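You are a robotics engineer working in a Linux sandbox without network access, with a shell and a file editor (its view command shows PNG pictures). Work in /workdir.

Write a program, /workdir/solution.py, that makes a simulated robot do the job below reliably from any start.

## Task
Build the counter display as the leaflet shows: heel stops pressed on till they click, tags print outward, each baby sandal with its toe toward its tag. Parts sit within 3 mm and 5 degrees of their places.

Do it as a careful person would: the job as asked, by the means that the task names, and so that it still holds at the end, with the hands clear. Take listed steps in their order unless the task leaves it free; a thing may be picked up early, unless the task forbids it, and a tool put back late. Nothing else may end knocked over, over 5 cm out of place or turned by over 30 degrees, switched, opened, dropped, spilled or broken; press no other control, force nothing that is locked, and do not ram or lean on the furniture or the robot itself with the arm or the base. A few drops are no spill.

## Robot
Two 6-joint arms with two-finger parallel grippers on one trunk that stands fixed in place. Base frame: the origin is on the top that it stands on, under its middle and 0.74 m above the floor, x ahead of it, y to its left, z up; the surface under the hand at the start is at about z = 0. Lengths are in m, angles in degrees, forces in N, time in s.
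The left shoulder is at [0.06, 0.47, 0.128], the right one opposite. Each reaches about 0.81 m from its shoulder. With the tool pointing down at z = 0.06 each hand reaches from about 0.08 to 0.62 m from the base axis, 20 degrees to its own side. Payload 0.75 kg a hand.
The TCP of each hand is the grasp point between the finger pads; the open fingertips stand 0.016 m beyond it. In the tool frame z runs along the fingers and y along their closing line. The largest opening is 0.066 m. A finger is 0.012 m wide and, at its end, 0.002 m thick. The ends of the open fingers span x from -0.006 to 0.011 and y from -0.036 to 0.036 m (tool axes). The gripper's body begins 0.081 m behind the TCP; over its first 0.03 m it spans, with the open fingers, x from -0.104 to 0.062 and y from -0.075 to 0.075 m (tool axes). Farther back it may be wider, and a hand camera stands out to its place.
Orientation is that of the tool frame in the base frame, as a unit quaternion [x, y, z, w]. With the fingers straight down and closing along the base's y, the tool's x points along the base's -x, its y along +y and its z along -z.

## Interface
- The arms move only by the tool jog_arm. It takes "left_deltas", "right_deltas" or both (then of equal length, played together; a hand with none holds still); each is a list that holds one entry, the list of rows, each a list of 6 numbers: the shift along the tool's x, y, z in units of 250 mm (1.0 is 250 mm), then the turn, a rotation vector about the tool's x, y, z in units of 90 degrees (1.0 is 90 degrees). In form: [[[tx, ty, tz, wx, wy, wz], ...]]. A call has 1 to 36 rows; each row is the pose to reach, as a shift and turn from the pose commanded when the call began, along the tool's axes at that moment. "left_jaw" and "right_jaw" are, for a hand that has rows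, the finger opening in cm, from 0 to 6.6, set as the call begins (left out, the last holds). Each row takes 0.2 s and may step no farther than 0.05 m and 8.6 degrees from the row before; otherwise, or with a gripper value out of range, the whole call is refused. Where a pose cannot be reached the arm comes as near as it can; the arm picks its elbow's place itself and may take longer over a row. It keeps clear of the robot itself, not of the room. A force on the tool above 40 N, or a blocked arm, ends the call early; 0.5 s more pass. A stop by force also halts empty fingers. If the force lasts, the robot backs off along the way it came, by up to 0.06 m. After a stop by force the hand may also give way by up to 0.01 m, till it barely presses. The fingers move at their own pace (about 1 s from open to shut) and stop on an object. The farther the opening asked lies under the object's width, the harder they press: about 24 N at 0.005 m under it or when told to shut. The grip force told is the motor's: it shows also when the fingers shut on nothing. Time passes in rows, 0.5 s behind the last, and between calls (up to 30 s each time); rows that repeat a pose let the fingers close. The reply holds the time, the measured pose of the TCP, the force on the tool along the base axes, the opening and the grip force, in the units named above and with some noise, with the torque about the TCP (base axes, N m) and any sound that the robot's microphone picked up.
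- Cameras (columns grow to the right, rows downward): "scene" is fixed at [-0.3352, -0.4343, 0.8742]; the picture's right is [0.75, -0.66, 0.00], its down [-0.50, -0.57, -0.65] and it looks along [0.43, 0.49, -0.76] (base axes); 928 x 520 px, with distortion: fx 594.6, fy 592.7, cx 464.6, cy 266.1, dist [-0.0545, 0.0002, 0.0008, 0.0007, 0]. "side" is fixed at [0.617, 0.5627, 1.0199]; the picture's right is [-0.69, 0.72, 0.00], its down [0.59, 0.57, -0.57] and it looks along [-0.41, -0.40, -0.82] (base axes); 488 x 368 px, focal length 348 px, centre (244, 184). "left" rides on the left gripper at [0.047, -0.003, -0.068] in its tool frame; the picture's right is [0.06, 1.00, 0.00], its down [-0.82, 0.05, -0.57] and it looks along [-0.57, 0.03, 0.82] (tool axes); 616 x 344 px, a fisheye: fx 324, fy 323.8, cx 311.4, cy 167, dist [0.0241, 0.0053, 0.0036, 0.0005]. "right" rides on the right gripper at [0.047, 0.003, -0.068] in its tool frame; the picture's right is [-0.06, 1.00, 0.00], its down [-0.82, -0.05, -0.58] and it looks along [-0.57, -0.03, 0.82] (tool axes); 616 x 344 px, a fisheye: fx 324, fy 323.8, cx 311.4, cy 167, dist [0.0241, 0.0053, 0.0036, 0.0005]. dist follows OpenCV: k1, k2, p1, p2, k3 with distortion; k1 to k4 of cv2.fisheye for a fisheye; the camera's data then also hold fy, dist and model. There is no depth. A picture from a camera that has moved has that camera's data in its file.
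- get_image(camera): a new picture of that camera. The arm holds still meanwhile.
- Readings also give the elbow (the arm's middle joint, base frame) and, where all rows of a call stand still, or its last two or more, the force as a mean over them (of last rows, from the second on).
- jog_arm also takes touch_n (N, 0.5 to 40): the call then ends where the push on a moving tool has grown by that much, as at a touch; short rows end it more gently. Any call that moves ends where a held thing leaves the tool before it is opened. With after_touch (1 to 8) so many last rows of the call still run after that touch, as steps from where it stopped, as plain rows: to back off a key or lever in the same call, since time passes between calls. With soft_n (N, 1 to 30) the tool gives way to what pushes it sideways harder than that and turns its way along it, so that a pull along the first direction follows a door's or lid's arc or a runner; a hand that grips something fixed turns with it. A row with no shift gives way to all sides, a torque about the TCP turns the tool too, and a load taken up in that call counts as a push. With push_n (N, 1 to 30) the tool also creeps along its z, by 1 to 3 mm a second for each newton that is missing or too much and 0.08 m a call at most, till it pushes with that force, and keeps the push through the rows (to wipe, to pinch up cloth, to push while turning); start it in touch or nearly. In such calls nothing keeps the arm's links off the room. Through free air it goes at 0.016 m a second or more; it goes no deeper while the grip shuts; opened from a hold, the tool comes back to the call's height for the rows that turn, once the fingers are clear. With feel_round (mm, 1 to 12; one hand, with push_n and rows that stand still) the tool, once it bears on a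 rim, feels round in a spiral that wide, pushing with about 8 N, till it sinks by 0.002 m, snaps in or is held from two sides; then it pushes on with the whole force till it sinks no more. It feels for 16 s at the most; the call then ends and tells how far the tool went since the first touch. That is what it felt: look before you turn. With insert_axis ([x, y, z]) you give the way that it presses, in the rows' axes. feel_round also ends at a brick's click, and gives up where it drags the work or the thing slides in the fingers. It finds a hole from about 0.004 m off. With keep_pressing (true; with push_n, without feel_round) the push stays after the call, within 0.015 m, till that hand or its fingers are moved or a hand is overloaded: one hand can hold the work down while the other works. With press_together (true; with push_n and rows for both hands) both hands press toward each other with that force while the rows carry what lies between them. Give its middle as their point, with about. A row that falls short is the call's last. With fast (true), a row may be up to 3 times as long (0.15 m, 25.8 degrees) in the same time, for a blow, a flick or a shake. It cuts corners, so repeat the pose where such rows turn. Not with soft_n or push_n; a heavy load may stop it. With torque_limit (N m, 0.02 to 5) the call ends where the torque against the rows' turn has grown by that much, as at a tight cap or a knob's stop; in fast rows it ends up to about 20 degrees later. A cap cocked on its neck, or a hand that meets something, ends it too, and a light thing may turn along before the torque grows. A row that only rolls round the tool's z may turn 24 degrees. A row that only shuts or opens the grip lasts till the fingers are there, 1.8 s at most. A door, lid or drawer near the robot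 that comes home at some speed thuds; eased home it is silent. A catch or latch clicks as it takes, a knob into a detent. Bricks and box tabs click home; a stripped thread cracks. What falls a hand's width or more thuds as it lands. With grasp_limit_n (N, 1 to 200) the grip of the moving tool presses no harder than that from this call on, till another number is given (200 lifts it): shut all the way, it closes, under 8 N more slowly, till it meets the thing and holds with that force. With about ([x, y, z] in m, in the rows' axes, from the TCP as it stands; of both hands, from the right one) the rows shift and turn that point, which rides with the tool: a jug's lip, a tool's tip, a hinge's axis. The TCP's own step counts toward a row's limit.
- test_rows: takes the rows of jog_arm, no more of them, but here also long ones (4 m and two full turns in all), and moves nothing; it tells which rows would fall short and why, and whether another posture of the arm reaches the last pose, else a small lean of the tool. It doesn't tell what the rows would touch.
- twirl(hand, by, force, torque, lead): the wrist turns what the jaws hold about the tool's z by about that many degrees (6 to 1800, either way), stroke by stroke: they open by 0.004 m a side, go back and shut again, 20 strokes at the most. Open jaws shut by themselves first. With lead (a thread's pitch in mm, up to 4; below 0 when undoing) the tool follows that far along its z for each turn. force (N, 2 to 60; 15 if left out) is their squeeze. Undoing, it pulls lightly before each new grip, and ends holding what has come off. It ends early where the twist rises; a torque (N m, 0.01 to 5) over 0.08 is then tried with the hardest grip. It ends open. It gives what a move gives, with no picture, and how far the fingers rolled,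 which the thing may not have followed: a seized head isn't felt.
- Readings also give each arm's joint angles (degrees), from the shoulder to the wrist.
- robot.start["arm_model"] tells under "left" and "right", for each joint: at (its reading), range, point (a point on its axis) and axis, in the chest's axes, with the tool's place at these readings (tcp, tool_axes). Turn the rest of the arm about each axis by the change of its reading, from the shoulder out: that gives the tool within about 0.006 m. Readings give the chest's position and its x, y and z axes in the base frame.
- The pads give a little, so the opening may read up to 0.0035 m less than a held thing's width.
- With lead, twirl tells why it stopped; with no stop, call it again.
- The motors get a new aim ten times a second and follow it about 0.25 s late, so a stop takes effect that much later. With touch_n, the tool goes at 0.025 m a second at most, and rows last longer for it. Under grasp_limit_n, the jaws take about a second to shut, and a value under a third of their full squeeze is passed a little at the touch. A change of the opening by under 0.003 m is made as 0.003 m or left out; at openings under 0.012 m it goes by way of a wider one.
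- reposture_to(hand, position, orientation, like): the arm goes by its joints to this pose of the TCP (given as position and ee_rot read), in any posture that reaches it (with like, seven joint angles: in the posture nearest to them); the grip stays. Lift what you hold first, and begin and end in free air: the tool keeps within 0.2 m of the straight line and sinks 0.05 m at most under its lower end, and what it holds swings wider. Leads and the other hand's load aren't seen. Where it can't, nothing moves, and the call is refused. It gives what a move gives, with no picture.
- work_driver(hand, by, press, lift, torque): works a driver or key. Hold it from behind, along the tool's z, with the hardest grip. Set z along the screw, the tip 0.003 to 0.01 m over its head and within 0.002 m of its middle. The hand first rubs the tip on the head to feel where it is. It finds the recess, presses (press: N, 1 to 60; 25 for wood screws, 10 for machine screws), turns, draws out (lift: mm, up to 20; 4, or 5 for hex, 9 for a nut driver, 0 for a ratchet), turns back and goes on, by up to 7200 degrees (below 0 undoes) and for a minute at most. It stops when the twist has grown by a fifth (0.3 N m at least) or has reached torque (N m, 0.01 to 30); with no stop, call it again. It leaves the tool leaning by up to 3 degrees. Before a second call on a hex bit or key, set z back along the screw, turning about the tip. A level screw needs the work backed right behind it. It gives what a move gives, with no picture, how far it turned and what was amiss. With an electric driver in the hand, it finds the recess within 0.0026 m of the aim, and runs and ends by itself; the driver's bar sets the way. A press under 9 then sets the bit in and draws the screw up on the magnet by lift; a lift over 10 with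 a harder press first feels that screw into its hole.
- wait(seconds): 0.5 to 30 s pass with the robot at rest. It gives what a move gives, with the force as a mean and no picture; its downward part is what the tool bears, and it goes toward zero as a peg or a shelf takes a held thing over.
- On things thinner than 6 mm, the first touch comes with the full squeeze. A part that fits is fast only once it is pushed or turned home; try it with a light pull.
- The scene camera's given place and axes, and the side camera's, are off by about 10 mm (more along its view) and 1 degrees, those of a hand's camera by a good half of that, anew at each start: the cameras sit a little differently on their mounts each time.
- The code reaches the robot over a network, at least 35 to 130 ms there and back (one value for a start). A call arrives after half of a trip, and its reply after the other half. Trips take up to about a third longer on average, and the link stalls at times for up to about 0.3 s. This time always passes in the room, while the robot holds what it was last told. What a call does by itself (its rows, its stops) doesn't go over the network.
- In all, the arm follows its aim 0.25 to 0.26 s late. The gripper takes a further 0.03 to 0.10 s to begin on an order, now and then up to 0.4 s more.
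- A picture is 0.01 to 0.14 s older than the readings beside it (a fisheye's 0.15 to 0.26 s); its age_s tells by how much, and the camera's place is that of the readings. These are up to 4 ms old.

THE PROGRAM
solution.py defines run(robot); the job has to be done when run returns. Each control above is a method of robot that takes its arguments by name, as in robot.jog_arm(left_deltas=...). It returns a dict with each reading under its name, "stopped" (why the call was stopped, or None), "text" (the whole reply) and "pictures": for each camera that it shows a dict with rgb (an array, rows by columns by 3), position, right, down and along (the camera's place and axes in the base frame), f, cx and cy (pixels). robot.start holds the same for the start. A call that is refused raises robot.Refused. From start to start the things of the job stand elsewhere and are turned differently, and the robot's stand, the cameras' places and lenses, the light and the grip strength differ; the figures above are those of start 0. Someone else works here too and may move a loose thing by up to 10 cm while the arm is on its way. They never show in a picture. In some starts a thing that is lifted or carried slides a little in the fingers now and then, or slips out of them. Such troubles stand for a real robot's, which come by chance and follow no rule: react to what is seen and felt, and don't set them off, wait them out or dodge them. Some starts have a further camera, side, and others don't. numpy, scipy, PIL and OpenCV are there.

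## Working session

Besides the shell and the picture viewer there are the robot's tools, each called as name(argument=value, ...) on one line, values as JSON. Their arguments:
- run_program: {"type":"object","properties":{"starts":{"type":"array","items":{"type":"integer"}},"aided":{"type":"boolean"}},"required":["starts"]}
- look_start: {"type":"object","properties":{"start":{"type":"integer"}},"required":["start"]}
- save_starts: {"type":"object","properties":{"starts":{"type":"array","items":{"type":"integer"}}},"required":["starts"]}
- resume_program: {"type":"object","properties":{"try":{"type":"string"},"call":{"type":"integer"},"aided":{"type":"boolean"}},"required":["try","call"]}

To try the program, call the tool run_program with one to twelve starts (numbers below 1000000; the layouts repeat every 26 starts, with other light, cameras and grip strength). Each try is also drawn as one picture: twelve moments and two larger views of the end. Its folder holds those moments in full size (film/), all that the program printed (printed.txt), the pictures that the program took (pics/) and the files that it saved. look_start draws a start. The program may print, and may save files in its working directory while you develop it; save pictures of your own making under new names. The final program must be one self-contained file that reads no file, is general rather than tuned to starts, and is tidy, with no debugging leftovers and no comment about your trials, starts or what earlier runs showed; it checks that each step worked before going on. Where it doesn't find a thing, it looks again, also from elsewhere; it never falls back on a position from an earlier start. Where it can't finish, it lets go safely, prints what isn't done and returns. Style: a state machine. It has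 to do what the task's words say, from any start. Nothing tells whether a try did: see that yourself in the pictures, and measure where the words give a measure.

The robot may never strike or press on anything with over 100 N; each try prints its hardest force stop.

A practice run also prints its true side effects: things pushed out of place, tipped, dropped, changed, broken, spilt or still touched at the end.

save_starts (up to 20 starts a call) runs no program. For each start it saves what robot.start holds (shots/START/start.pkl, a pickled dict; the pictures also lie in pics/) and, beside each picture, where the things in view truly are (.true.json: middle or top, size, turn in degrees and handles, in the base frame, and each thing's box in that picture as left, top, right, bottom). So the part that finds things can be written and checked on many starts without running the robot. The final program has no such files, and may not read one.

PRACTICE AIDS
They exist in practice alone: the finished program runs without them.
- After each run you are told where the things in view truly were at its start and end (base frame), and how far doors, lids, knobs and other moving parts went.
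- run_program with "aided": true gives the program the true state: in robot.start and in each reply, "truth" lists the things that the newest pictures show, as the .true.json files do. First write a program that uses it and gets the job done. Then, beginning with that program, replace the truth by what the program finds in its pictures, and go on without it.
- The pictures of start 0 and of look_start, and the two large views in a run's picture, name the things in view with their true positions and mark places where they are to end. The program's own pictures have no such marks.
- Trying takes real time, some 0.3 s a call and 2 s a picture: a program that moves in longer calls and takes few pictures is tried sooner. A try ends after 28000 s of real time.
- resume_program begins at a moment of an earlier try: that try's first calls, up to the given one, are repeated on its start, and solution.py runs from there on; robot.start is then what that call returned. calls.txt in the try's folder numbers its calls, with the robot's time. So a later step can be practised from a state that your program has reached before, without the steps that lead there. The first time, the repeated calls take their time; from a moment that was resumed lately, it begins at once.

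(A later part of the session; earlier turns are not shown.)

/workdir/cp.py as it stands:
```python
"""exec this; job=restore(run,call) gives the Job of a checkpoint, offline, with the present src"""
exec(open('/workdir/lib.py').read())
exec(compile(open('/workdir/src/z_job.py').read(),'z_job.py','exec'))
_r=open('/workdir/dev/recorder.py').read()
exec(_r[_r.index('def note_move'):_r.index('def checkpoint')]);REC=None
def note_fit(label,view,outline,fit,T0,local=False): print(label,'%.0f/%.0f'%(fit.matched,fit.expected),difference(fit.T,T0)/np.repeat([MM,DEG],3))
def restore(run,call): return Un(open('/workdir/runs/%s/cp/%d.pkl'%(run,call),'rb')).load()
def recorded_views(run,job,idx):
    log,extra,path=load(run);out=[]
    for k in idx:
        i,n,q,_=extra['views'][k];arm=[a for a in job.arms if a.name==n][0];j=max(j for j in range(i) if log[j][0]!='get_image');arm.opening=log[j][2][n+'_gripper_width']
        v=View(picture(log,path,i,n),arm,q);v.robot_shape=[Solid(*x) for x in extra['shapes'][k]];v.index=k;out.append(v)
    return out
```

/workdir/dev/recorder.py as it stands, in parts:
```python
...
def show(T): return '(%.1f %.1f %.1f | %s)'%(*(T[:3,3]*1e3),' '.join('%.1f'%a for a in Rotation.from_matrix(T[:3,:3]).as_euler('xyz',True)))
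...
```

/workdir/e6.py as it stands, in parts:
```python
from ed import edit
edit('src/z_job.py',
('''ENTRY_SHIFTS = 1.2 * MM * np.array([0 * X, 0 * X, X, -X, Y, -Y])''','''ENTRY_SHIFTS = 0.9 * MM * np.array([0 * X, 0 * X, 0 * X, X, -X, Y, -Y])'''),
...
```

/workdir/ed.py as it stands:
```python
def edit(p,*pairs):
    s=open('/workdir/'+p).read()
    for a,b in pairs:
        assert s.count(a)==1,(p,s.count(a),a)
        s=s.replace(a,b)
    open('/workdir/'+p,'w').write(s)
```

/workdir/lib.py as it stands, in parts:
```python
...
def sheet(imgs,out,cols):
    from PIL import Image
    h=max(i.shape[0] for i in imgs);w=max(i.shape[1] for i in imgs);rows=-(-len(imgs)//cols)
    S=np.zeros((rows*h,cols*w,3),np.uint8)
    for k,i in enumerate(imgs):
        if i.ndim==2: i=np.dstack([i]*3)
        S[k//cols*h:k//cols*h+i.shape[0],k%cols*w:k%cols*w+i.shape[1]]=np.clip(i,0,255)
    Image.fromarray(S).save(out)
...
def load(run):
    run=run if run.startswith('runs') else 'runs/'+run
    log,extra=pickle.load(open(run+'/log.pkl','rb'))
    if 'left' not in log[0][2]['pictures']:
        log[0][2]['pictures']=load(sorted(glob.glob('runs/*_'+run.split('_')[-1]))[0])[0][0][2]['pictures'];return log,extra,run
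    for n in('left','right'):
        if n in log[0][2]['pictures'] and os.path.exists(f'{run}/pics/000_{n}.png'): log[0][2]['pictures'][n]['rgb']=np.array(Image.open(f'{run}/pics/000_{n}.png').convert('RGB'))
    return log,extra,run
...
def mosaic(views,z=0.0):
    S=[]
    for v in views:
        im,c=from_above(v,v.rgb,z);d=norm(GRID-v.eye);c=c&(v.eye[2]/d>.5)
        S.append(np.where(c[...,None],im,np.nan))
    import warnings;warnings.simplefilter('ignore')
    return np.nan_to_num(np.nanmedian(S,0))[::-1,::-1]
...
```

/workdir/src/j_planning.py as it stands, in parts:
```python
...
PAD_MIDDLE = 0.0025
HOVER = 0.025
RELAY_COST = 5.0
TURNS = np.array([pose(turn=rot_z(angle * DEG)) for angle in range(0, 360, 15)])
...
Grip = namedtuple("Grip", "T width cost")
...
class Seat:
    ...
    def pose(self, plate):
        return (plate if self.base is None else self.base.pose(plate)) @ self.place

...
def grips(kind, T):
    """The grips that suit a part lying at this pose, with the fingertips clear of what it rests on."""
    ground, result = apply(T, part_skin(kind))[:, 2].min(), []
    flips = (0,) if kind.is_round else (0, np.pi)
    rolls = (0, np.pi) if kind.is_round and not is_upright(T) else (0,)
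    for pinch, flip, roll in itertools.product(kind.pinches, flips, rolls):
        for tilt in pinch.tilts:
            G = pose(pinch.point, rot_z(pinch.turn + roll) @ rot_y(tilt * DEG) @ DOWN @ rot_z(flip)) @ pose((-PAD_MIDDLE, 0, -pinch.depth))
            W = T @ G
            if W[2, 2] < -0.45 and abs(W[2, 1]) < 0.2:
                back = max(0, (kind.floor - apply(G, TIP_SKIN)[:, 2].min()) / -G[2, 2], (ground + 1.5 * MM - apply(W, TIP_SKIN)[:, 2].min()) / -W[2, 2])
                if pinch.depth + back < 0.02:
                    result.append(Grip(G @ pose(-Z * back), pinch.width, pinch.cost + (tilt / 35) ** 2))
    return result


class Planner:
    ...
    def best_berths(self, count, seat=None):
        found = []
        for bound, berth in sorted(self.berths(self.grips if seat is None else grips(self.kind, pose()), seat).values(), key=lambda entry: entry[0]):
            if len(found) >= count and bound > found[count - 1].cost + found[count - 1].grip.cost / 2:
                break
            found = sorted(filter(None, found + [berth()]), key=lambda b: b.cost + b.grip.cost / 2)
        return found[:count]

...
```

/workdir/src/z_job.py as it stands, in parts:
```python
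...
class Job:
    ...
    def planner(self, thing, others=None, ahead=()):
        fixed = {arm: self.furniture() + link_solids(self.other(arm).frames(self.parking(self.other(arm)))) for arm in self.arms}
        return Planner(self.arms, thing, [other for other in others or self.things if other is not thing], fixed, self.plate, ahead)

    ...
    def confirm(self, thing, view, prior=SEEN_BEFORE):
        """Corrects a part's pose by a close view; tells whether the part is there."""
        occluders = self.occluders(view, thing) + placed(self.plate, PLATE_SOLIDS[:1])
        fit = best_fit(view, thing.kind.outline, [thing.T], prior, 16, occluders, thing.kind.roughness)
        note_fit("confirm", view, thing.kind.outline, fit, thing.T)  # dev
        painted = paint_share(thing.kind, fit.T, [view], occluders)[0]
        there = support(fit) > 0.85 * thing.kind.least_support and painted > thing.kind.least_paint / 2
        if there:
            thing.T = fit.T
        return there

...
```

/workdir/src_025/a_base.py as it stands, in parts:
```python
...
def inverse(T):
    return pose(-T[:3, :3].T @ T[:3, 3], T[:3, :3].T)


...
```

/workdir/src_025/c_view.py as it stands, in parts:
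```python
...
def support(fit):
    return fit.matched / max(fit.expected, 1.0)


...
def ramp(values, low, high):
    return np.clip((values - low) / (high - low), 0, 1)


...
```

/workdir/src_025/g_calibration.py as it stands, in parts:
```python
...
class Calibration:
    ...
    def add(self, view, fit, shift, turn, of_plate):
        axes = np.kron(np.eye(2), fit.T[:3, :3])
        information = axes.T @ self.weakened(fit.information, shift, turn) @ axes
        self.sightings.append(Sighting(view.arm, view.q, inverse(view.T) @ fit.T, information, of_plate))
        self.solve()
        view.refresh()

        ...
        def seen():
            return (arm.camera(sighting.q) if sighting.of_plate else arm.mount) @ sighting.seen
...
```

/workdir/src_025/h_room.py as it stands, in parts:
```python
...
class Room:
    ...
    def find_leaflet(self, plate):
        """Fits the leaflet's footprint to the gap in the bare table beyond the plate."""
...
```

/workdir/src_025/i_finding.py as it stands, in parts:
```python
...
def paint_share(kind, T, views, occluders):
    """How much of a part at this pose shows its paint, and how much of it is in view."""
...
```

View /workdir/v/a.png

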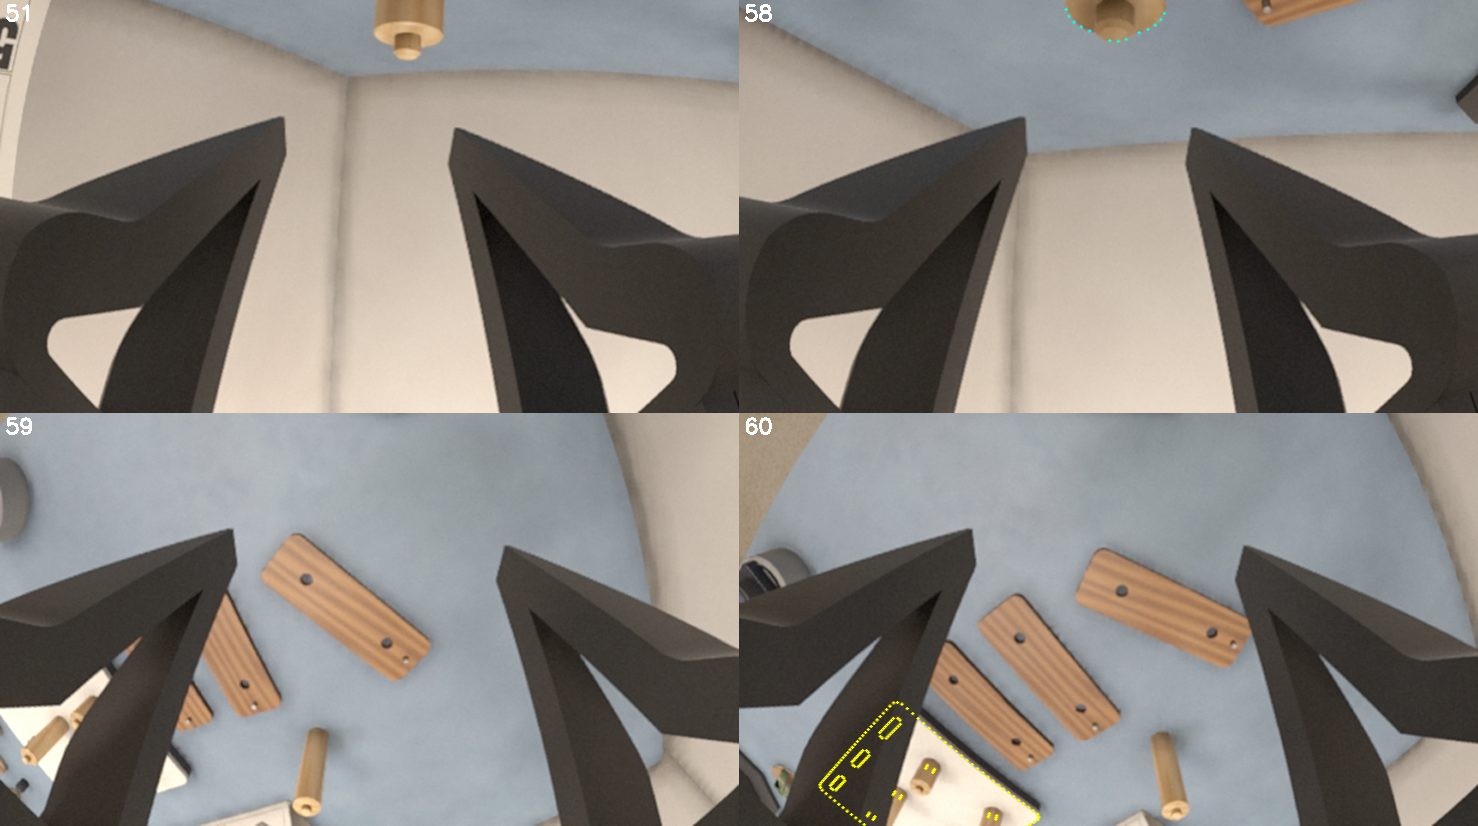

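```bash
cd /workdir && python3 - <<'EOF'
from ed import edit
edit('src/j_planning.py',("""                    result.append(Grip(G @ pose(-Z * back), pinch.width, pinch.cost + (tilt / 35) ** 2))
""","""                    blindness = 3 * ramp(W[2, :3] @ CAMERA_AXIS, -0.35, 0.0)
                    result.append(Grip(G @ pose(-Z * back), pinch.width, pinch.cost + (tilt / 35) ** 2 + blindness))
"""),("HOVER = 0.025\n","CAMERA_AXIS = np.array([-0.57, 0, 0.82])\nHOVER = 0.025\n"))
edit('src/z_job.py',("""        painted = paint_share(thing.kind, fit.T, [view], occluders)[0]
        there = support(fit) > 0.85 * thing.kind.least_support and painted > thing.kind.least_paint / 2
""","""        painted, in_view = paint_share(thing.kind, fit.T, [view], occluders)
        there = support(fit) > 0.85 * thing.kind.least_support and (painted > thing.kind.least_paint / 2 or in_view == 0)
"""))
EOF
(python3 t4.py 0 1 2 3 4 5 6 7 8 9 10 11 12 > /tmp/t4a.txt 2>&1 &); python3 t4.py 13 14 15 16 17 18 19 20 21 22 23 24 25 > /tmp/t4b.txt 2>&1; sleep 5; cat /tmp/t4a.txt /tmp/t4b.txt; python3 build.py dev; cp -r src src_026
```

```text
0 (303.0 100.0  12s relays 6 
1 (255.0 100.0  11s relays 6 
2 (303.0 -100.0 4s relays 2 ta0:r19(2+5)
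3 (303.0 50.0 0 16s relays 6 
4 (303.0 0.0 0. 8s relays 4 ~ta2:r38(5+0)
5 (303.0 50.0 0 9s relays 4 
6 (303.0 100.0  7s relays 4 
7 (303.0 100.0  9s relays 5 
8 (303.0 50.0 0 12s relays 5 
13 (303.0 100.0  8s relays 4 
14 (303.0 100.0  9s relays 4 
15 (303.0 -100.0 6s relays 2 
16 (303.0 0.0 0. 6s relays 3 
17 (303.0 0.0 0. 9s relays 4 
18 (303.0 100.0  10s relays 5 
19 (303.0 100.0  11s relays 5 
20 (303.0 -100.0 3s relays 1 
21 (255.0 0.0 0. 3s relays 1 
22 (303.0 100.0  8s relays 4 
23 (303.0 0.0 0. 5s relays 2 
24 (303.0 0.0 0. 8s relays 3 
25 (303.0 -100.0 8s relays 3 
2475 lines
```

```bash
sleep 45; tail -4 /tmp/t4a.txt
```

```text
9 (303.0 0.0 0. 11s relays 5 
10 (303.0 100.0  11s relays 4 
11 (303.0 0.0 0. 9s relays 5 
12 (303.0 -100.0 5s relays 2 
```

run_program(starts=[188,109,114,115])

```text
start 188: the program ran to its end; ended at 1363 s after 820 calls; force stops 0; side effects: none; picture: runs/026_start188/film.png
truly, at the start (base frame, m): short post middle [0.483, 0.251, 0.024], turned 124.0 degrees; short post middle [0.365, -0.125, 0.024], turned 99.0 degrees; display shelf middle [0.318, 0.285, 0.009], turned -95.0 degrees; article tag middle [0.522, -0.236, 0.017], turned -69.0 degrees; baby sandal middle [0.212, -0.204, 0.028], turned -70.0 degrees; medium post middle [0.45, 0.356, 0.042], turned -40.0 degrees; medium post middle [0.574, 0.47, 0.042], turned -129.0 degrees; display shelf middle [0.262, 0.39, 0.009], turned -80.0 degrees; article tag middle [0.399, -0.333, 0.017], turned -26.0 degrees; baby sandal middle [0.145, -0.354, 0.024], turned 79.0 degrees; tall post middle [0.398, 0.407, 0.059], turned -100.0 degrees; tall post middle [0.574, 0.368, 0.059], turned -90.0 degrees; display shelf middle [0.34, 0.586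, 0.009], turned 40.0 degrees; article tag middle [0.411, -0.259, 0.017], turned -7.0 degrees; baby sandal middle [0.197, -0.103, 0.027], turned -95.0 degrees; heel stop middle [0.533, -0.141, 0.011], turned -62.0 degrees
truly, at the end (base frame, m): short post middle [0.375, 0.185, 0.048], turned 167.0 degrees; short post middle [0.274, 0.185, 0.048], turned 99.0 degrees; display shelf middle [0.324, 0.185, 0.073], turned -90.0 degrees; article tag middle [0.208, 0.185, 0.033], turned -89.0 degrees; baby sandal middle [0.317, 0.184, 0.101], turned -90.0 degrees; medium post middle [0.275, 0.1, 0.066], turned -28.0 degrees; medium post middle [0.375, 0.1, 0.066], turned -169.0 degrees; display shelf middle [0.325, 0.1, 0.108], turned -91.0 degrees; article tag middle [0.208, 0.101, 0.033], turned -90.0 degrees; baby sandal middle [0.318, 0.101, 0.132], turned -89.0 degrees; tall post middle [0.375, 0.015, 0.083], turned -147.0 degrees; tall post middle [0.275, 0.015, 0.083], turned -155.0 degrees; display shelf middle [0.325, 0.015, 0.143], turned -89.0 degrees; article tag middle [0.208, 0.016, 0.033], turned -90.0 degrees; baby sandal middle [0.318, 0.015, 0.17], turned -90.0 degrees; heel stop middle [0.4, 0.098, 0.119], turned -33.0 degrees
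Trouble: the short post is not where it was.
The display is built.

start 109: the program ran to its end; ended at 1290 s after 831 calls; force stops 0; side effects: none; picture: runs/026_start109/film.png
truly, at the start (base frame, m): short post middle [0.457, 0.073, 0.024], turned 5.0 degrees; short post middle [0.522, -0.261, 0.024], turned 89.0 degrees; display shelf middle [0.06, 0.14, 0.009], turned -105.0 degrees; article tag middle [0.352, -0.384, 0.017], turned -57.0 degrees; baby sandal middle [0.249, -0.252, 0.028], turned -90.0 degrees; medium post middle [0.594, 0.353, 0.042], turned 59.0 degrees; medium post middle [0.42, 0.499, 0.042], turned -47.0 degrees; display shelf middle [0.278, 0.333, 0.009], turned -82.0 degrees; article tag middle [0.466, -0.216, 0.017], turned -8.0 degrees; baby sandal middle [0.195, -0.369, 0.024], turned -1.0 degrees; tall post middle [0.437, 0.318, 0.059], turned -124.0 degrees; tall post middle [0.501, 0.344, 0.059], turned -104.0 degrees; display shelf middle [0.263, 0.472, 0.009], turned -61.0 degrees; article tag middle [0.461, -0.324, 0.017], turned 92.0 degrees; baby sandal middle [0.184, -0.163, 0.027], turned -104.0 degrees; heel stop middle [0.386, -0.289, 0.011], turned -104.0 degrees
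truly, at the end (base frame, m): short post middle [0.375, 0.135, 0.048], turned -9.0 degrees; display shelf middle [0.326, -0.035, 0.143], turned -89.0 degrees; article tag middle [0.208, 0.134, 0.033], turned -90.0 degrees; baby sandal middle [0.317, 0.135, 0.101], turned -90.0 degrees; medium post middle [0.275, 0.05, 0.066], turned -7.0 degrees; medium post middle [0.375, 0.05, 0.066], turned -104.0 degrees; display shelf middle [0.324, 0.136, 0.073], turned -90.0 degrees; article tag middle [0.207, 0.05, 0.033], turned -90.0 degrees; baby sandal middle [0.317, 0.05, 0.132], turned -90.0 degrees; tall post middle [0.375, -0.035, 0.083], turned -158.0 degrees; tall post middle [0.276, -0.035, 0.083], turned -148.0 degrees; display shelf middle [0.326, 0.049, 0.108], turned -90.0 degrees; article tag middle [0.208, -0.034, 0.033], turned -90.0 degrees; baby sandal middle [0.319, -0.034, 0.17], turned -91.0 degrees; heel stop middle [0.401, 0.049, 0.119], turned 47.0 degrees; heel stop middle [0.401, -0.034, 0.154], turned -12.0 degrees
Trouble: the heel stop is not where it was.
The green sandal in the right column sits badly and is placed again.
The display is built.

start 114: the program ran to its end; ended at 1394 s after 889 calls; force stops 0; side effects: none; picture: runs/026_start114/film.png
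truly, at the start (base frame, m): short post middle [0.532, 0.465, 0.024], turned 1.0 degrees; short post middle [0.509, -0.294, 0.024], turned 91.0 degrees; display shelf middle [0.204, 0.287, 0.009], turned -90.0 degrees; article tag middle [0.133, -0.326, 0.017], turned -177.0 degrees; baby sandal middle [0.219, -0.188, 0.028], turned -82.0 degrees; medium post middle [0.466, 0.136, 0.042], turned 94.0 degrees; medium post middle [0.457, 0.316, 0.042], turned 70.0 degrees; display shelf middle [0.242, 0.368, 0.009], turned -92.0 degrees; article tag middle [0.592, -0.188, 0.017], turned -45.0 degrees; baby sandal middle [0.339, -0.305, 0.024], turned 82.0 degrees; tall post middle [0.403, 0.325, 0.059], turned -109.0 degrees; tall post middle [0.411, 0.482, 0.059], turned -89.0 degrees; display shelf middle [0.317, 0.58, 0.009], turned -59.0 degrees; article tag middle [0.39, -0.149, 0.017], turned 25.0 degrees; baby sandal middle [0.26, -0.092, 0.027], turned -93.0 degrees; heel stop middle [0.453, 0.02, 0.011], turned -107.0 degrees
truly, at the end (base frame, m): short post middle [0.375, 0.185, 0.048], turned -42.0 degrees; short post middle [0.275, 0.185, 0.048], turned 19.0 degrees; display shelf middle [0.325, 0.015, 0.143], turned -90.0 degrees; article tag middle [0.208, 0.184, 0.033], turned -90.0 degrees; baby sandal middle [0.316, 0.185, 0.101], turned -90.0 degrees; medium post middle [0.375, 0.1, 0.066], turned 101.0 degrees; medium post middle [0.275, 0.1, 0.066], turned 74.0 degrees; display shelf middle [0.325, 0.1, 0.108], turned -91.0 degrees; article tag middle [0.208, 0.1, 0.033], turned -90.0 degrees; baby sandal middle [0.317, 0.1, 0.132], turned -90.0 degrees; tall post middle [0.375, 0.014, 0.083], turned -132.0 degrees; tall post middle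 [0.275, 0.015, 0.083], turned -149.0 degrees; display shelf middle [0.324, 0.186, 0.073], turned -90.0 degrees; article tag middle [0.208, 0.016, 0.033], turned -90.0 degrees; baby sandal middle [0.317, 0.016, 0.17], turned -90.0 degrees; heel stop middle [0.4, 0.015, 0.154], turned -168.0 degrees
The medium post in the middle column sits badly and is placed again.
The heel stop in the right column sits badly and is placed again.
Trouble: the red sandal is not where it was.
Trouble: the left arm was stopped: stopped in row 18 (left hand): the held thing left the tool; the commanded pose is now the measured one.
The display is built.

start 115: the program ran to its end; ended at 2182 s after 1314 calls; force stops 0; side effects: none; picture: runs/026_start115/film.png
truly, at the start (base frame, m): short post middle [0.479, -0.062, 0.024], turned -170.0 degrees; short post middle [0.492, -0.008, 0.024], turned -115.0 degrees; display shelf middle [0.377, 0.194, 0.009], turned -81.0 degrees; article tag middle [0.456, -0.244, 0.017], turned -149.0 degrees; baby sandal middle [0.33, -0.274, 0.028], turned -88.0 degrees; medium post middle [0.542, 0.291, 0.042], turned -86.0 degrees; medium post middle [0.217, 0.368, 0.042], turned 143.0 degrees; display shelf middle [0.402, 0.44, 0.009], turned -148.0 degrees; article tag middle [0.519, -0.271, 0.017], turned 178.0 degrees; baby sandal middle [0.185, -0.362, 0.024], turned -77.0 degrees; tall post middle [0.353, 0.302, 0.059], turned -73.0 degrees; tall post middle [0.491, 0.272, 0.059], turned -84.0 degrees; display shelf middle [0.069, 0.239, 0.009], turned -131.0 degrees; article tag middle [0.244, -0.198, 0.017], turned 123.0 degrees; baby sandal middle [0.347, -0.203, 0.027], turned 92.0 degrees; heel stop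 middle [0.36, -0.371, 0.011], turned -43.0 degrees
truly, at the end (base frame, m): short post middle [0.479, -0.062, 0.024], turned -170.0 degrees; short post middle [0.492, -0.008, 0.024], turned -115.0 degrees; display shelf middle [0.377, 0.194, 0.009], turned -81.0 degrees; article tag middle [0.456, -0.244, 0.017], turned -149.0 degrees; baby sandal middle [0.33, -0.274, 0.028], turned -88.0 degrees; medium post middle [0.542, 0.291, 0.042], turned -86.0 degrees; medium post middle [0.375, 0.0, 0.066], turned -155.0 degrees; display shelf middle [0.402, 0.44, 0.009], turned -148.0 degrees; article tag middle [0.519, -0.271, 0.017], turned 178.0 degrees; baby sandal middle [0.185, -0.362, 0.024], turned -77.0 degrees; tall post middle [0.375, -0.085, 0.083], turned -103.0 degrees; tall post middle [0.491, 0.272, 0.059], turned -84.0 degrees; display shelf middle [0.069, 0.239, 0.009], turned -131.0 degrees; article tag middle [0.244, -0.198, 0.017], turned 123.0 degrees; baby sandal middle [0.347, -0.203, 0.027], turned 92.0 degrees; heel stop middle [0.36, -0.371, 0.011], turned -43.0 degrees
Trouble: no post can be found and gripped.
Trouble: no post can be found and gripped.
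Trouble: no post can be found and gripped.
Trouble: no post can be found and gripped.
Trouble: no post can be found and gripped.
Trouble: no post can be found and gripped.
Trouble: no post can be found and gripped.
Trouble: no post can be found and gripped.
Trouble: no post can be found and gripped.
Trouble: no post can be found and gripped.
Trouble: no post can be found and gripped.
Trouble: no post can be found and gripped.
Trouble: no post can be found and gripped.
Trouble: no post can be found and gripped.
Trouble: no post can be found and gripped.
Trouble: no post can be found and gripped.
Not done: short post in the left column; short post in the left column; medium post in the middle column; tall post in the right column; shelf in the left column; shelf in the middle column; shelf in the right column; heel stop in the left column; heel stop in the middle column; heel stop in the right column; red tag in the left column; blue tag in the middle column; green tag in the right column; red sandal in the left column; blue sandal in the middle column; green sandal in the right column.
```

```bash
cd /workdir; grep -v "miss \|down\|sink\|still" runs/026_start115/notes.txt | head -40 | cut -c1-220; ls runs/026_start115/cp | sort -n | head -8
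```

```text
105 t191 stock missing [] plate (303.9 0.3 -0.1 | 0.0 -0.0 0.6) 34
105 t191 MOVE medium post (212.0 367.3 0.4 | -0.1 0.1 13.9) -> medium post in the middle column left tilt 15 15 open 40 cost 0.0 0.4
109 t217   confirm v34 49/55 [ 0.2  0.4 -0.   0.1  0.  -0. ]
114 t224   grip 0.0244 33.1 [ 0.8  0.1 -0.8]
117 t228   hold + 24 v35 24/24 [-0.  -0.1  0.2 -0.  -0.2 -0. ]
117 t228 MOVE medium post (210.4 368.2 76.0 | 0.3 -0.1 13.7) -> medium post in the middle column left tilt 15 15 open 40 cost 0.0 0.4
121 t235   hold + 23 v36 23/24 [ 0.1 -0.1  0.   0.  -0.   0. ]
121 t235   seat v36 80/80 [-0.2  0.   0.2  0.1  0.   0.1]
134 t252   set [ 0.3 -0.3 -0.  -0.2  0.2 -0.1] [2.3, -2.5, 6.3] 33.1
138 t256   seat v37 94/94 [ 0.1  0.1  0.5  0.1 -0.   0. ]
138 t256   verify medium post v37 44/55 [-0.6  0.6 -0.1  0.6  0.4 -0. ]
138 t256 MOVE tall post (348.8 303.0 0.5 | 0.1 -0.1 -13.3) -> tall post in the right column left tilt 30 30 open 40 cost 0.1 0.6
141 t268   confirm v38 16/16 [ 0.3 -0.3 -0.1  0.  -0.  -0. ]
146 t275   grip 0.0245 32.7 [-1.1 -0.3 -0.5]
149 t278   hold + 29 v39 37/43 [ 0.2 -0.2  0.1 -0.5  0.1  0.3]
149 t278 MOVE tall post (345.8 299.7 74.6 | 0.2 0.6 -29.3) -> tall post in the right column left tilt 30 30 open 40 cost 0.1 0.6
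152 t286   hold + 37 v40 36/43 [-0.  -0.  -0.1  0.1  0.1 -0. ]
152 t286   seat v40 6/6 [ 0.1 -0.5  0.3 -0.  -0.  -0. ]
166 t304   set [ 1.4 -2.   0.1 -0.4 -0.5 -0.1] [3.1, -7.0, 8.7] 32.8
170 t308   seat v41 0/0 [0. 0. 0. 0. 0. 0.]
170 t308   verify tall post v41 20/20 [-0.4 -1.   0.6 -0.2 -0.1 -0. ]
170 t308 TROUBLE no post can be found and gripped
195 t352   plate v47 131/133 [ 0.1  0.2  0.2  0.1 -0.1  0. ]
195 t352 found [('tall post', '(488.8 275.4 -0.2 | 0.1 0.0 -0.1)')]
195 t352 TROUBLE no post can be found and gripped
229 t413   plate v54 134/134 [ 0.2  0.2  0.5  0.1 -0.1  0. ]
229 t413 found [('tall post', '(488.3 274.9 -0.0 | 0.1 0.1 0.5)')]
229 t413 TROUBLE no post can be found and gripped
289 t515   plate v64 130/130 [-0.2  0.1  0.5  0.  -0.  -0. ]
289 t515 found [('tall post', '(487.1 274.6 0.6 | 0.1 0.0 -10.9)')]
289 t515 TROUBLE no post can be found and gripped
373 t652   plate v82 131/132 [ 0.1  0.1  0.6  0.  -0.  -0. ]
373 t652 found [('tall post', '(487.3 274.4 0.7 | 0.1 -0.0 -7.1)')]
373 t652 TROUBLE no post can be found and gripped
458 t792   plate v107 131/132 [ 0.1 -0.   0.1  0.1 -0.1  0. ]
458 t792 found [('tall post', '(486.8 274.4 1.0 | 0.1 0.0 -12.5)')]
458 t792 TROUBLE no post can be found and gripped
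543 t928   plate v134 133/133 [ 0.1  0.3  0.4  0.  -0.   0. ]
543 t928 found [('tall post', '(487.3 274.5 0.6 | 0.1 -0.0 -7.4)')]
543 t928 TROUBLE no post can be found and gripped
105.pkl
138.pkl
170.pkl
173.pkl
195.pkl
197.pkl
229.pkl
231.pkl
```

View /workdir/runs/026_start115/pics/000_scene.png

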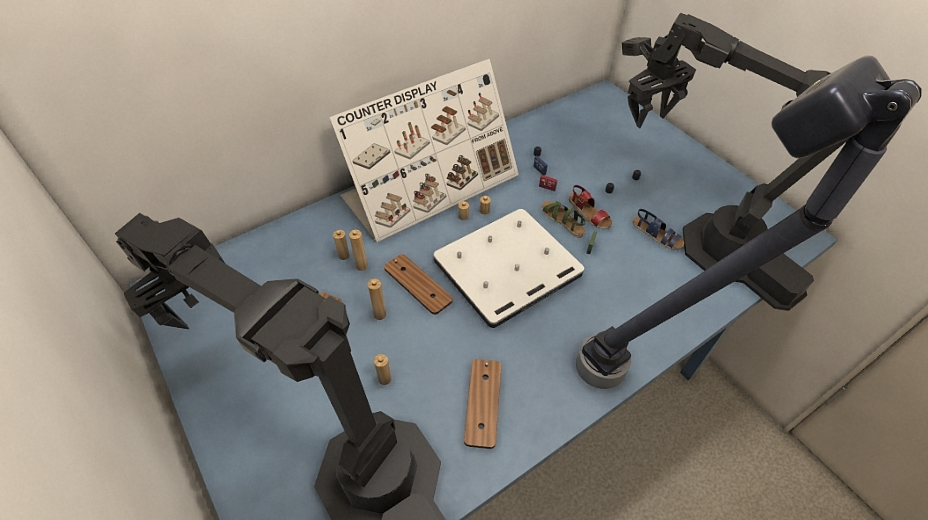

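```bash
cd /workdir && cat src/h_room.py; cat > t42.py <<'EOF'
exec(open('cp.py').read())
job=restore('026_start115',170);r=job.room
print(show(job.plate),show(r.leaflet),r.back,r.left,r.right)
for th in job.things:
    if th.kind.family=='post' and not th.seat:
        P=job.planner(th);b=P.best_berths(1);print(th.kind.name,show(th.T),b and (b[0].arm.name,b[0].cost))
EOF
python3 t42.py
```

```text
# ---------------------------------------------------------------- the room

LEAFLET_HALF_WIDTH, LEAFLET_HALF_DEPTH = 0.21, 0.097
PARTS_ZONE = box((-1, -1, 0), (1, 1, 0.125))
LEAFLET_ZONE = box((0.5, -1, 0), (1, 1, 0.3))


def leaflet_solids():
    """The leaning card and the room that its prop takes, in a frame on the table under their middle."""
    half = LEAFLET_HALF_WIDTH
    return placed(pose(-X * 0.101, rot_y(28.5 * DEG)), [box((0, -half, 0), (0.05, half, 0.297))]) + [
        box((x, -half, 0), (LEAFLET_HALF_DEPTH, half, top)) for x, top in ((-0.06, 0.07), (-0.01, 0.16), (0.04, 0.26))]


class Room:
    """Where the table was seen bare. Walls are taken to stand wherever the table seen so far ends."""

    def __init__(self, arms):
        self.bare, self.seen, self.covered = np.zeros((3,) + GRID.shape[:2])
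        hands = np.vstack([apply(arm.tool(), PALM_SKIN) for arm in arms])[:, 1]
        self.back, self.left, self.right = 0.6, max(0.57, hands.max() + 0.025), min(-0.57, hands.min() - 0.025)
        self.leaflet = None

    def walls(self):
        return [box((self.back, -2, 0), (2, 2, 2)), box((-2, self.left, 0), (2, 2, 2)), box((-2, -2, 0), (2, self.right, 2))]

    def leaflet_solids(self):
        return [] if self.leaflet is None else placed(self.leaflet, leaflet_solids())

    def solids(self):
        return self.walls() + (self.leaflet_solids() or [LEAFLET_ZONE])

    @staticmethod
    def is_steep(view, points):
        distance = norm(points - view.eye)
        return (distance < 0.55) & (view.eye[2] > 0.62 * distance)

    def add(self, view):
        table, clear = from_above(view, view.feature("table"), 0.0, view.depth_image(Space(view.robot_shape), 0.01))
        clear &= view.eye[2] > 0.3 * norm(GRID - view.eye)
        self.seen += clear
        self.bare += clear * table
        inner = cv2.erode(clear.astype(np.uint8), np.ones((11, 11), np.uint8)) > 0
        self.covered += inner & self.is_steep(view, GRID)
        bare = cv2.morphologyEx((self.bare > 0.7).astype(np.uint8), cv2.MORPH_OPEN, np.ones((7, 7), np.uint8))
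        _, labels, stats, _ = cv2.connectedComponentsWithStats(bare)
        cells = GRID[(bare > 0) & (stats[labels, cv2.CC_STAT_AREA] > 500) & (GRID[..., 0] > 0.05)]
        if len(cells) > 500:
            x, y = np.sort(cells[:, 0]), np.sort(cells[:, 1])
            self.back, self.left, self.right = max(0.6, x[-20]), max(0.57, y[-20]), min(-0.57, y[20])

    def find_leaflet(self, plate):
        """Fits the leaflet's footprint to the gap in the bare table beyond the plate."""
        bare = np.minimum(self.bare, 1).astype(np.float32)
        taken = ((self.seen > 0) - bare).astype(np.float32)
        ahead = GRID[..., 0] > plate[0, 3] + 0.15
        best = []
        for yaw in np.arange(-20, 21, 2) * DEG:
            inner = stencil(LEAFLET_HALF_DEPTH, LEAFLET_HALF_WIDTH, yaw, 66)
            ring = stencil(LEAFLET_HALF_DEPTH + 0.016, LEAFLET_HALF_WIDTH + 0.016, yaw, 66) - inner
            rim = inner - stencil(LEAFLET_HALF_DEPTH - 0.016, LEAFLET_HALF_WIDTH - 0.016, yaw, 66)
            score = (cv2.filter2D(bare, -1, ring - 2 * inner) + 0.3 * cv2.filter2D(taken, -1, rim)) / ring.sum() * ahead
            at = np.unravel_index(np.argmax(score), score.shape)
            best.append((score[at], pose(GRID[at], rot_z(yaw))))
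        score, T = max(best, key=lambda entry: entry[0])
        self.leaflet = T if score > 0.5 else None
        return score

    def wanted(self, plate):
        """Spots on the table where a part could lie, and what a further view of each is worth."""
        spots, covered = GRID[::6, ::6].reshape(-1, 3), self.covered[::6, ::6].ravel()
        keep = ((spots[:, 0] > -0.03) & (spots[:, 0] < self.back + 0.02) & (spots[:, 1] < self.left + 0.02)
                & (spots[:, 1] > self.right - 0.02))
        taken = TRUNK + placed(plate, PLATE_SOLIDS[:1]) + self.leaflet_solids()
        keep &= Space(taken).distances(spots + Z * 0.01).min(0) > 0.015
        return spots[keep], np.array([1.0, 0.35, 0.05, 0.0])[np.minimum(covered[keep], 3).astype(int)]


def lookouts(arm):
    """Joint angles from which an arm could look down from high above the table."""
    views = []
    for bearing in np.arange(-45, 121, 15) * DEG:
        for radius, z, tilt in ((0.2, 0.28, 15), (0.2, 0.22, 40), (0.3, 0.28, 15), (0.4, 0.28, 15), (0.36, 0.3, 0), (0.45, 0.32, -15)):
            for roll in (0, -60, 60) if bearing < 20 * DEG else (0,):
                q = arm.joints(perch(arm, bearing, radius, z, tilt * DEG) @ pose(turn=rot_z(roll * DEG)))
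                if q is not None:
                    views.append(q)
    return views


def shown(arm, q, spots, space):
    """Which spots a picture from these joint angles would show well."""
    view = arm.preview(q)
    uv = view.project(spots[:, None] + 0.02 * np.array([X, -X, Y, -Y, 2 * Z]))
    return view.is_clear(uv).all(1) & Room.is_steep(view, spots) & ~space.hides(view.eye, spots + Z * 0.01)

Traceback (most recent call last):
  File "/workdir/t42.py", line 3, in <module>
    print(show(job.plate),show(r.leaflet),r.back,r.left,r.right)
                          ~~~~^^^^^^^^^^^
  File "<string>", line 25, in show
TypeError: 'NoneType' object is not subscriptable
```

```bash
cd /workdir && cat > t42.py <<'EOF'
exec(open('cp.py').read())
ims=[]
for run in sorted(glob.glob('runs/02[2-9]_*')):
    run=run[5:]
    try: job=restore(run,min(int(f[:-4]) for f in os.listdir('runs/%s/cp'%run)))
    except Exception as e: continue
    r=job.room;s=r.find_leaflet(job.plate)
    print(run,show(job.plate),'%.2f'%s,r.leaflet is not None and show(inverse(job.plate)@r.leaflet),'%.2f %.2f %.2f'%(r.back,r.left,r.right))
    if run in sys.argv[1:]:
        bare=np.minimum(r.bare,1);taken=(r.seen>0)-bare
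        im=np.dstack([taken*255,bare*200,(r.seen==0)*255])[::-1,::-1]
        ims.append(cv2.resize(im,None,fx=2,fy=2,interpolation=cv2.INTER_NEAREST))
        vs=recorded_views(run,job,range(34));ims.append(cv2.resize(mosaic(vs),None,fx=2,fy=2))
sheet(ims,'v/a.png',2)
EOF
python3 t42.py 026_start115 026_start114
```

```text
022_start105 (259.2 151.3 -0.1 | 0.01 -0.00 0.41) 0.85 (328.9 2.3 0.1 | -0.01 0.00 -0.41) 0.70 0.80 -0.58
022_start107 (312.4 -0.6 0.0 | -0.00 0.00 -0.35) 0.86 (331.6 2.6 -0.0 | 0.00 -0.00 0.35) 0.75 0.73 -0.73
022_start112 (308.7 55.9 -0.1 | -0.00 -0.00 0.65) 0.80 (335.3 4.3 0.1 | 0.00 0.00 1.35) 0.76 0.80 -0.68
022_start123 (304.3 102.0 0.0 | 0.01 -0.00 0.37) 0.86 (312.0 44.0 -0.0 | -0.01 0.00 -0.37) 0.74 0.80 -0.63
024_start131 (259.0 151.2 -0.1 | 0.01 0.00 0.38) 0.82 (329.0 -1.4 0.1 | -0.01 -0.00 -0.38) 0.70 0.80 -0.58
024_start136 (303.7 95.5 -0.2 | 0.02 -0.01 -0.37) 0.86 (328.3 2.6 0.1 | -0.02 0.01 0.37) 0.74 0.80 -0.64
024_start138 (308.9 55.6 -0.1 | -0.00 -0.00 0.64) 0.81 (335.2 4.7 0.1 | 0.00 0.00 1.36) 0.76 0.80 -0.68
025_start104 (301.2 98.2 -0.1 | 0.00 -0.00 -0.14) 0.82 (330.8 2.6 0.0 | -0.00 0.00 0.14) 0.74 0.80 -0.63
025_start106 (306.5 -102.0 0.0 | 0.00 -0.00 -0.38) 0.82 (313.4 16.0 -0.1 | -0.00 0.00 0.38) 0.75 0.63 -0.80
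025_start160 (304.4 -3.0 -0.1 | -0.00 -0.01 0.03) 0.58 (327.6 -9.1 0.1 | 0.00 0.01 -0.03) 0.74 0.72 -0.74
025_start162 (303.2 96.0 -0.2 | 0.02 -0.01 -0.35) 0.84 (328.8 2.0 0.2 | -0.01 0.01 0.35) 0.74 0.80 -0.64
026_start109 (304.5 52.1 -0.0 | 0.01 0.00 0.57) 0.81 (311.5 -3.2 0.0 | -0.01 -0.00 3.43) 0.75 0.78 -0.68
026_start114 (304.7 100.6 0.1 | 0.01 0.00 -0.49) 0.82 (319.2 10.1 -0.0 | -0.01 -0.00 2.49) 0.75 0.80 -0.63
026_start115 (303.9 0.3 -0.1 | 0.00 -0.00 0.59) 0.46 False 0.74 0.73 -0.73
026_start188 (303.7 95.5 -0.2 | 0.01 -0.01 -0.37) 0.86 (328.3 2.6 0.1 | -0.01 0.01 0.37) 0.74 0.80 -0.64
```

View /workdir/v/a.png

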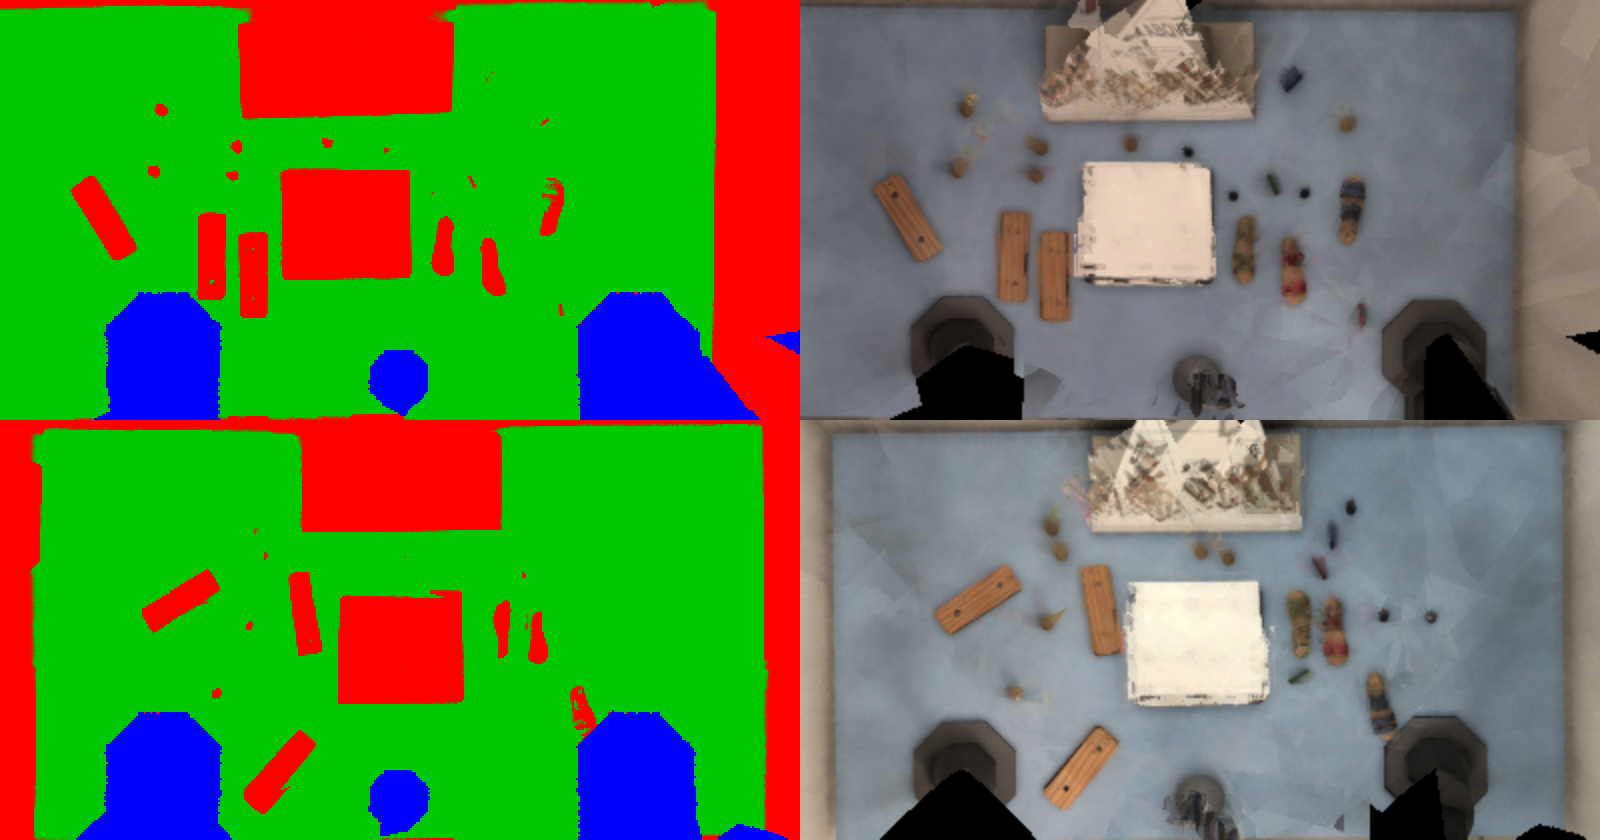

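```bash
cd /workdir && cat > t43.py <<'EOF'
exec(open('cp.py').read())
for run in sys.argv[1:]:
    first=min(int(f[:-4]) for f in os.listdir('runs/%s/cp'%run));job=restore(run,first);log,extra,_=load(run)
    vs=recorded_views(run,job,[k for k,v in enumerate(extra['views']) if v[0]<=first]);r=job.room
    s0=r.find_leaflet(job.plate);r.bare[:]=r.seen[:]=0;t=time.time()
    for v in vs: r.add(v)
    s=r.find_leaflet(job.plate)
    print(run,'%.2f -> %.2f'%(s0,s),r.leaflet is not None and show(inverse(job.plate)@r.leaflet),'%.2f %.2f %.2f'%(r.back,r.left,r.right),'%.1fs'%(time.time()-t))
EOF
python3 t43.py 026_start115 025_start160 026_start114 022_start112; cat src/g_calibration.py
```

```text
026_start115 0.46 -> 0.84 (328.1 0.3 0.1 | -0.00 0.00 -0.59) 0.74 0.73 -0.73 2.3s
025_start160 0.58 -> 0.81 (327.6 -1.1 0.1 | 0.00 0.01 -0.03) 0.74 0.72 -0.73 2.0s
026_start114 0.82 -> 0.85 (311.3 -2.0 -0.0 | -0.01 -0.00 0.49) 0.74 0.80 -0.63 2.0s
022_start112 0.80 -> 0.83 (331.3 0.4 0.1 | 0.00 0.00 -0.65) 0.75 0.79 -0.68 2.0s
# ---------------------------------------------------------------- calibration on the plate and the fingers

CELL = 0.004
GRID = np.stack(np.meshgrid(np.arange(-0.08, 0.76, CELL), np.arange(-0.8, 0.8, CELL), [0.0], indexing="ij"), -1)[:, :, 0]
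PLATE_FREEDOM = np.array([1.0, 1.0, 0.3 * MM, 0.03 * DEG, 0.03 * DEG, 3.0])
Sighting = namedtuple("Sighting", "arm q seen information of_plate")


def from_above(view, image, z, depth=None):
    """The image as it would lie on a level plane at this height, and where that plane is in view."""
    uv = view.project(GRID + Z * z)
    clear = view.is_clear(uv)
    if depth is not None:
        clear &= view.sample(depth, uv) > norm(GRID + Z * z - view.eye)
    return view.sample(image, uv), clear


def stencil(half_x, half_y, yaw, size):
    cells = np.stack(np.meshgrid(*[np.arange(-size, size + 1) * CELL] * 2, indexing="ij"), -1) @ rot_z(yaw)[:2, :2]
    return np.clip((np.array([half_x, half_y]) - abs(cells)) / CELL + 0.5, 0, 1).prod(-1).astype(np.float32)


def plate_guesses(view):
    """Poses at which a light, plain patch of the plate's size lies in the picture, the likeliest first."""
    light, clear = from_above(view, cv2.GaussianBlur(view.feature("light"), (0, 0), 1.5), PLATE_TOP)
    clear = clear.astype(np.float32)
    bright = clear * np.clip(1 + (light - np.percentile(light[clear > 0], 93)), 0, 1).astype(np.float32)
    guesses = []
    for yaw in np.arange(-90, 90, 10) * DEG:
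        inner = stencil(0.11, 0.125, yaw, 55)
        ring = stencil(0.14, 0.155, yaw, 55) - stencil(0.12, 0.135, yaw, 55)
        score = sum(sign * cv2.filter2D(bright, -1, kernel) / (cv2.filter2D(clear, -1, kernel) + 0.3 * kernel.sum())
                    for sign, kernel in ((1, inner), (-1, ring)))
        at = np.unravel_index(np.argmax(score), score.shape)
        guesses += [(score[at], pose(GRID[at], rot_z(yaw + turn))) for turn in (0, np.pi)]
    return [T for _, T in sorted(guesses, key=lambda guess: -guess[0])]


class Calibration:
    """Estimates both arms' faults and the plate's pose from all sightings together."""

    def __init__(self, arms):
        self.arms, self.sightings, self.plate = arms, [], None
        count = len(FAULT_SIZE)
        self.columns = {arm: slice(6 + k * count, 6 + (k + 1) * count) for k, arm in enumerate(arms)}
        self.prior = np.diag(np.r_[PLATE_FREEDOM, FAULT_SIZE, FAULT_SIZE] ** -2.0)
        self.information = self.prior

    @staticmethod
    def weakened(information, shift, turn):
        """The information left when the pose itself is only good to these deviations."""
        return np.linalg.inv(np.linalg.inv(information + spread(1.0, 1.0)) + np.linalg.inv(spread(shift, turn)))

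    def see_fingers(self, view):
        fits = [fit_outline([view], lambda eye: finger_outline(view.opening), view.tool @ pose(shift),
                            spread(8 * MM, DEG), (32, 16, 8, 4, 2), masked=False)
                for shift in itertools.product(*[(0, -8 * MM, 8 * MM)] * 3)]
        fit = max(fits, key=lambda fit: fit.matched)
        if support(fit) > 0.8:
            self.add(view, fit, 0.5 * MM, 0.4 * DEG, False)
        return support(fit) > 0.8

    def see_plate(self, view, occluders):
        """Adds a sighting of the plate if it shows well in the view."""
        known = any(s.of_plate and s.arm is view.arm for s in self.sightings)
        guesses = [self.plate] if known else plate_guesses(view)[:8]
        fits = [fit_outline([view], plate_outline, T, spread(0.02, 3 * DEG), reaches, occluders)
                for T in guesses for reaches in ((20, 12, 6, 3, 2, 2), (10, 6, 3, 2, 2), (4, 2, 2))]
        fit = max(fits, key=lambda fit: fit.matched)
        if fit.matched < 60 or support(fit) < 0.75:
            return False
        if self.plate is None:
            self.plate = pose(fit.T[:3, 3] * [1, 1, 0], rot_z(heading(fit.T)))
        self.add(view, fit, 0.3 * MM, 0.07 * DEG, True)
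        return True

    def add(self, view, fit, shift, turn, of_plate):
        axes = np.kron(np.eye(2), fit.T[:3, :3])
        information = axes.T @ self.weakened(fit.information, shift, turn) @ axes
        self.sightings.append(Sighting(view.arm, view.q, inverse(view.T) @ fit.T, information, of_plate))
        self.solve()
        view.refresh()

    def terms(self, sighting):
        """A sighting's miss and its slopes by all unknowns, along the seen thing's own axes."""
        arm = sighting.arm

        def seen():
            return (arm.camera(sighting.q) if sighting.of_plate else arm.mount) @ sighting.seen
        slopes = np.zeros((6, len(self.prior)))
        slopes[:, :6] = -np.eye(6) * sighting.of_plate
        slopes[:, self.columns[arm]] = arm.slopes(seen)
        axes = np.kron(np.eye(2), seen()[:3, :3].T)
        return axes @ difference(seen(), self.plate if sighting.of_plate else np.eye(4)), axes @ slopes

    def solve(self):
        for _ in range(3):
            level = np.zeros(6) if self.plate is None else difference(self.plate, pose(self.plate[:3, 3] * [1, 1, 0], rot_z(heading(self.plate))))
            information, pull = self.prior.copy(), self.prior @ np.concatenate([level] + [arm.fault for arm in self.arms])
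            for sighting in self.sightings:
                miss, slopes = self.terms(sighting)
                weight = sighting.information
                if sighting is not self.sightings[-1]:
                    weight = weight / (1 + miss @ weight @ miss / 50)
                information += slopes.T @ weight @ slopes
                pull += slopes.T @ weight @ miss
            step = -np.linalg.solve(information, pull)
            if self.plate is not None:
                self.plate = nudged(self.plate, step[:6])
            for arm in self.arms:
                arm.calibrate(arm.fault + step[self.columns[arm]])
            self.information = information
            if abs(step).max() < 1e-3:
                break

    def forecast(self, view):
        """What a sighting of the plate in a view yet to be taken would add to the information."""
        edges = plate_outline(apply(inverse(self.plate), view.eye))
        points, along = np.vstack([e.points for e in edges]), np.vstack([e.along for e in edges])
        uv = view.project(apply(self.plate, points))
        normal = unit(view.project(apply(self.plate, points + 1e-4 * along)) - uv) @ [[0, 1], [-1, 0]]
        clear = view.is_clear(uv + 10 * normal) & view.is_clear(uv - 10 * normal)
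        if clear.mean() < 0.6:
            return None
        slope = Match(view, points[clear], uv[clear], normal[clear], None, None, None).misses(self.plate)[1]
        slopes = self.terms(Sighting(view.arm, view.q, inverse(view.T) @ self.plate, None, True))[1]
        slopes = np.kron(np.eye(2), self.plate[:3, :3]) @ slopes
        return slopes.T @ self.weakened(slope.T @ slope / 0.64, 0.3 * MM, 0.07 * DEG) @ slopes

    def best_viewpoints(self, arm, router, count):
        """Joint angles from which further sightings of the plate tell the most about an arm."""
        random, options = np.random.default_rng(1), []
        for _ in range(6000):
            R = rot_z(random.uniform(-np.pi, np.pi)) @ rot(np.r_[random.uniform(-0.6, 0.6, 2), 0]) @ DOWN
            T = pose(self.plate[:3, 3] + np.r_[random.uniform(-0.3, 0.3, 2), random.uniform(0.17, 0.34)], R)
            camera = apply(inverse(T @ arm.nominal_mount), self.plate[:3, 3])
            q = arm.joints(T) if camera[2] > 0.8 * norm(camera) and camera[1] < 0 else None
            if q is not None and len(options) < 70 and router.gap(q) > 0.03:
                gain = self.forecast(arm.preview(q))
                options += [(q, gain)] * (gain is not None)
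        chosen, information = [], self.information
        for _ in range(min(count, len(options))):
            q, gain = options.pop(int(np.argmax([np.linalg.slogdet(information + gain)[1] for _, gain in options])))
            chosen, information = chosen + [q], information + gain
        return chosen


def in_order(start, stops):
    """The joint angles ordered into a short tour."""
    tour, stops = [start], list(stops)
    while stops:
        tour.append(stops.pop(int(np.argmin([(abs(q - tour[-1]) * [2, 2, 2, 1, 1, 1]).max() for q in stops]))))
    return tour[1:]
```

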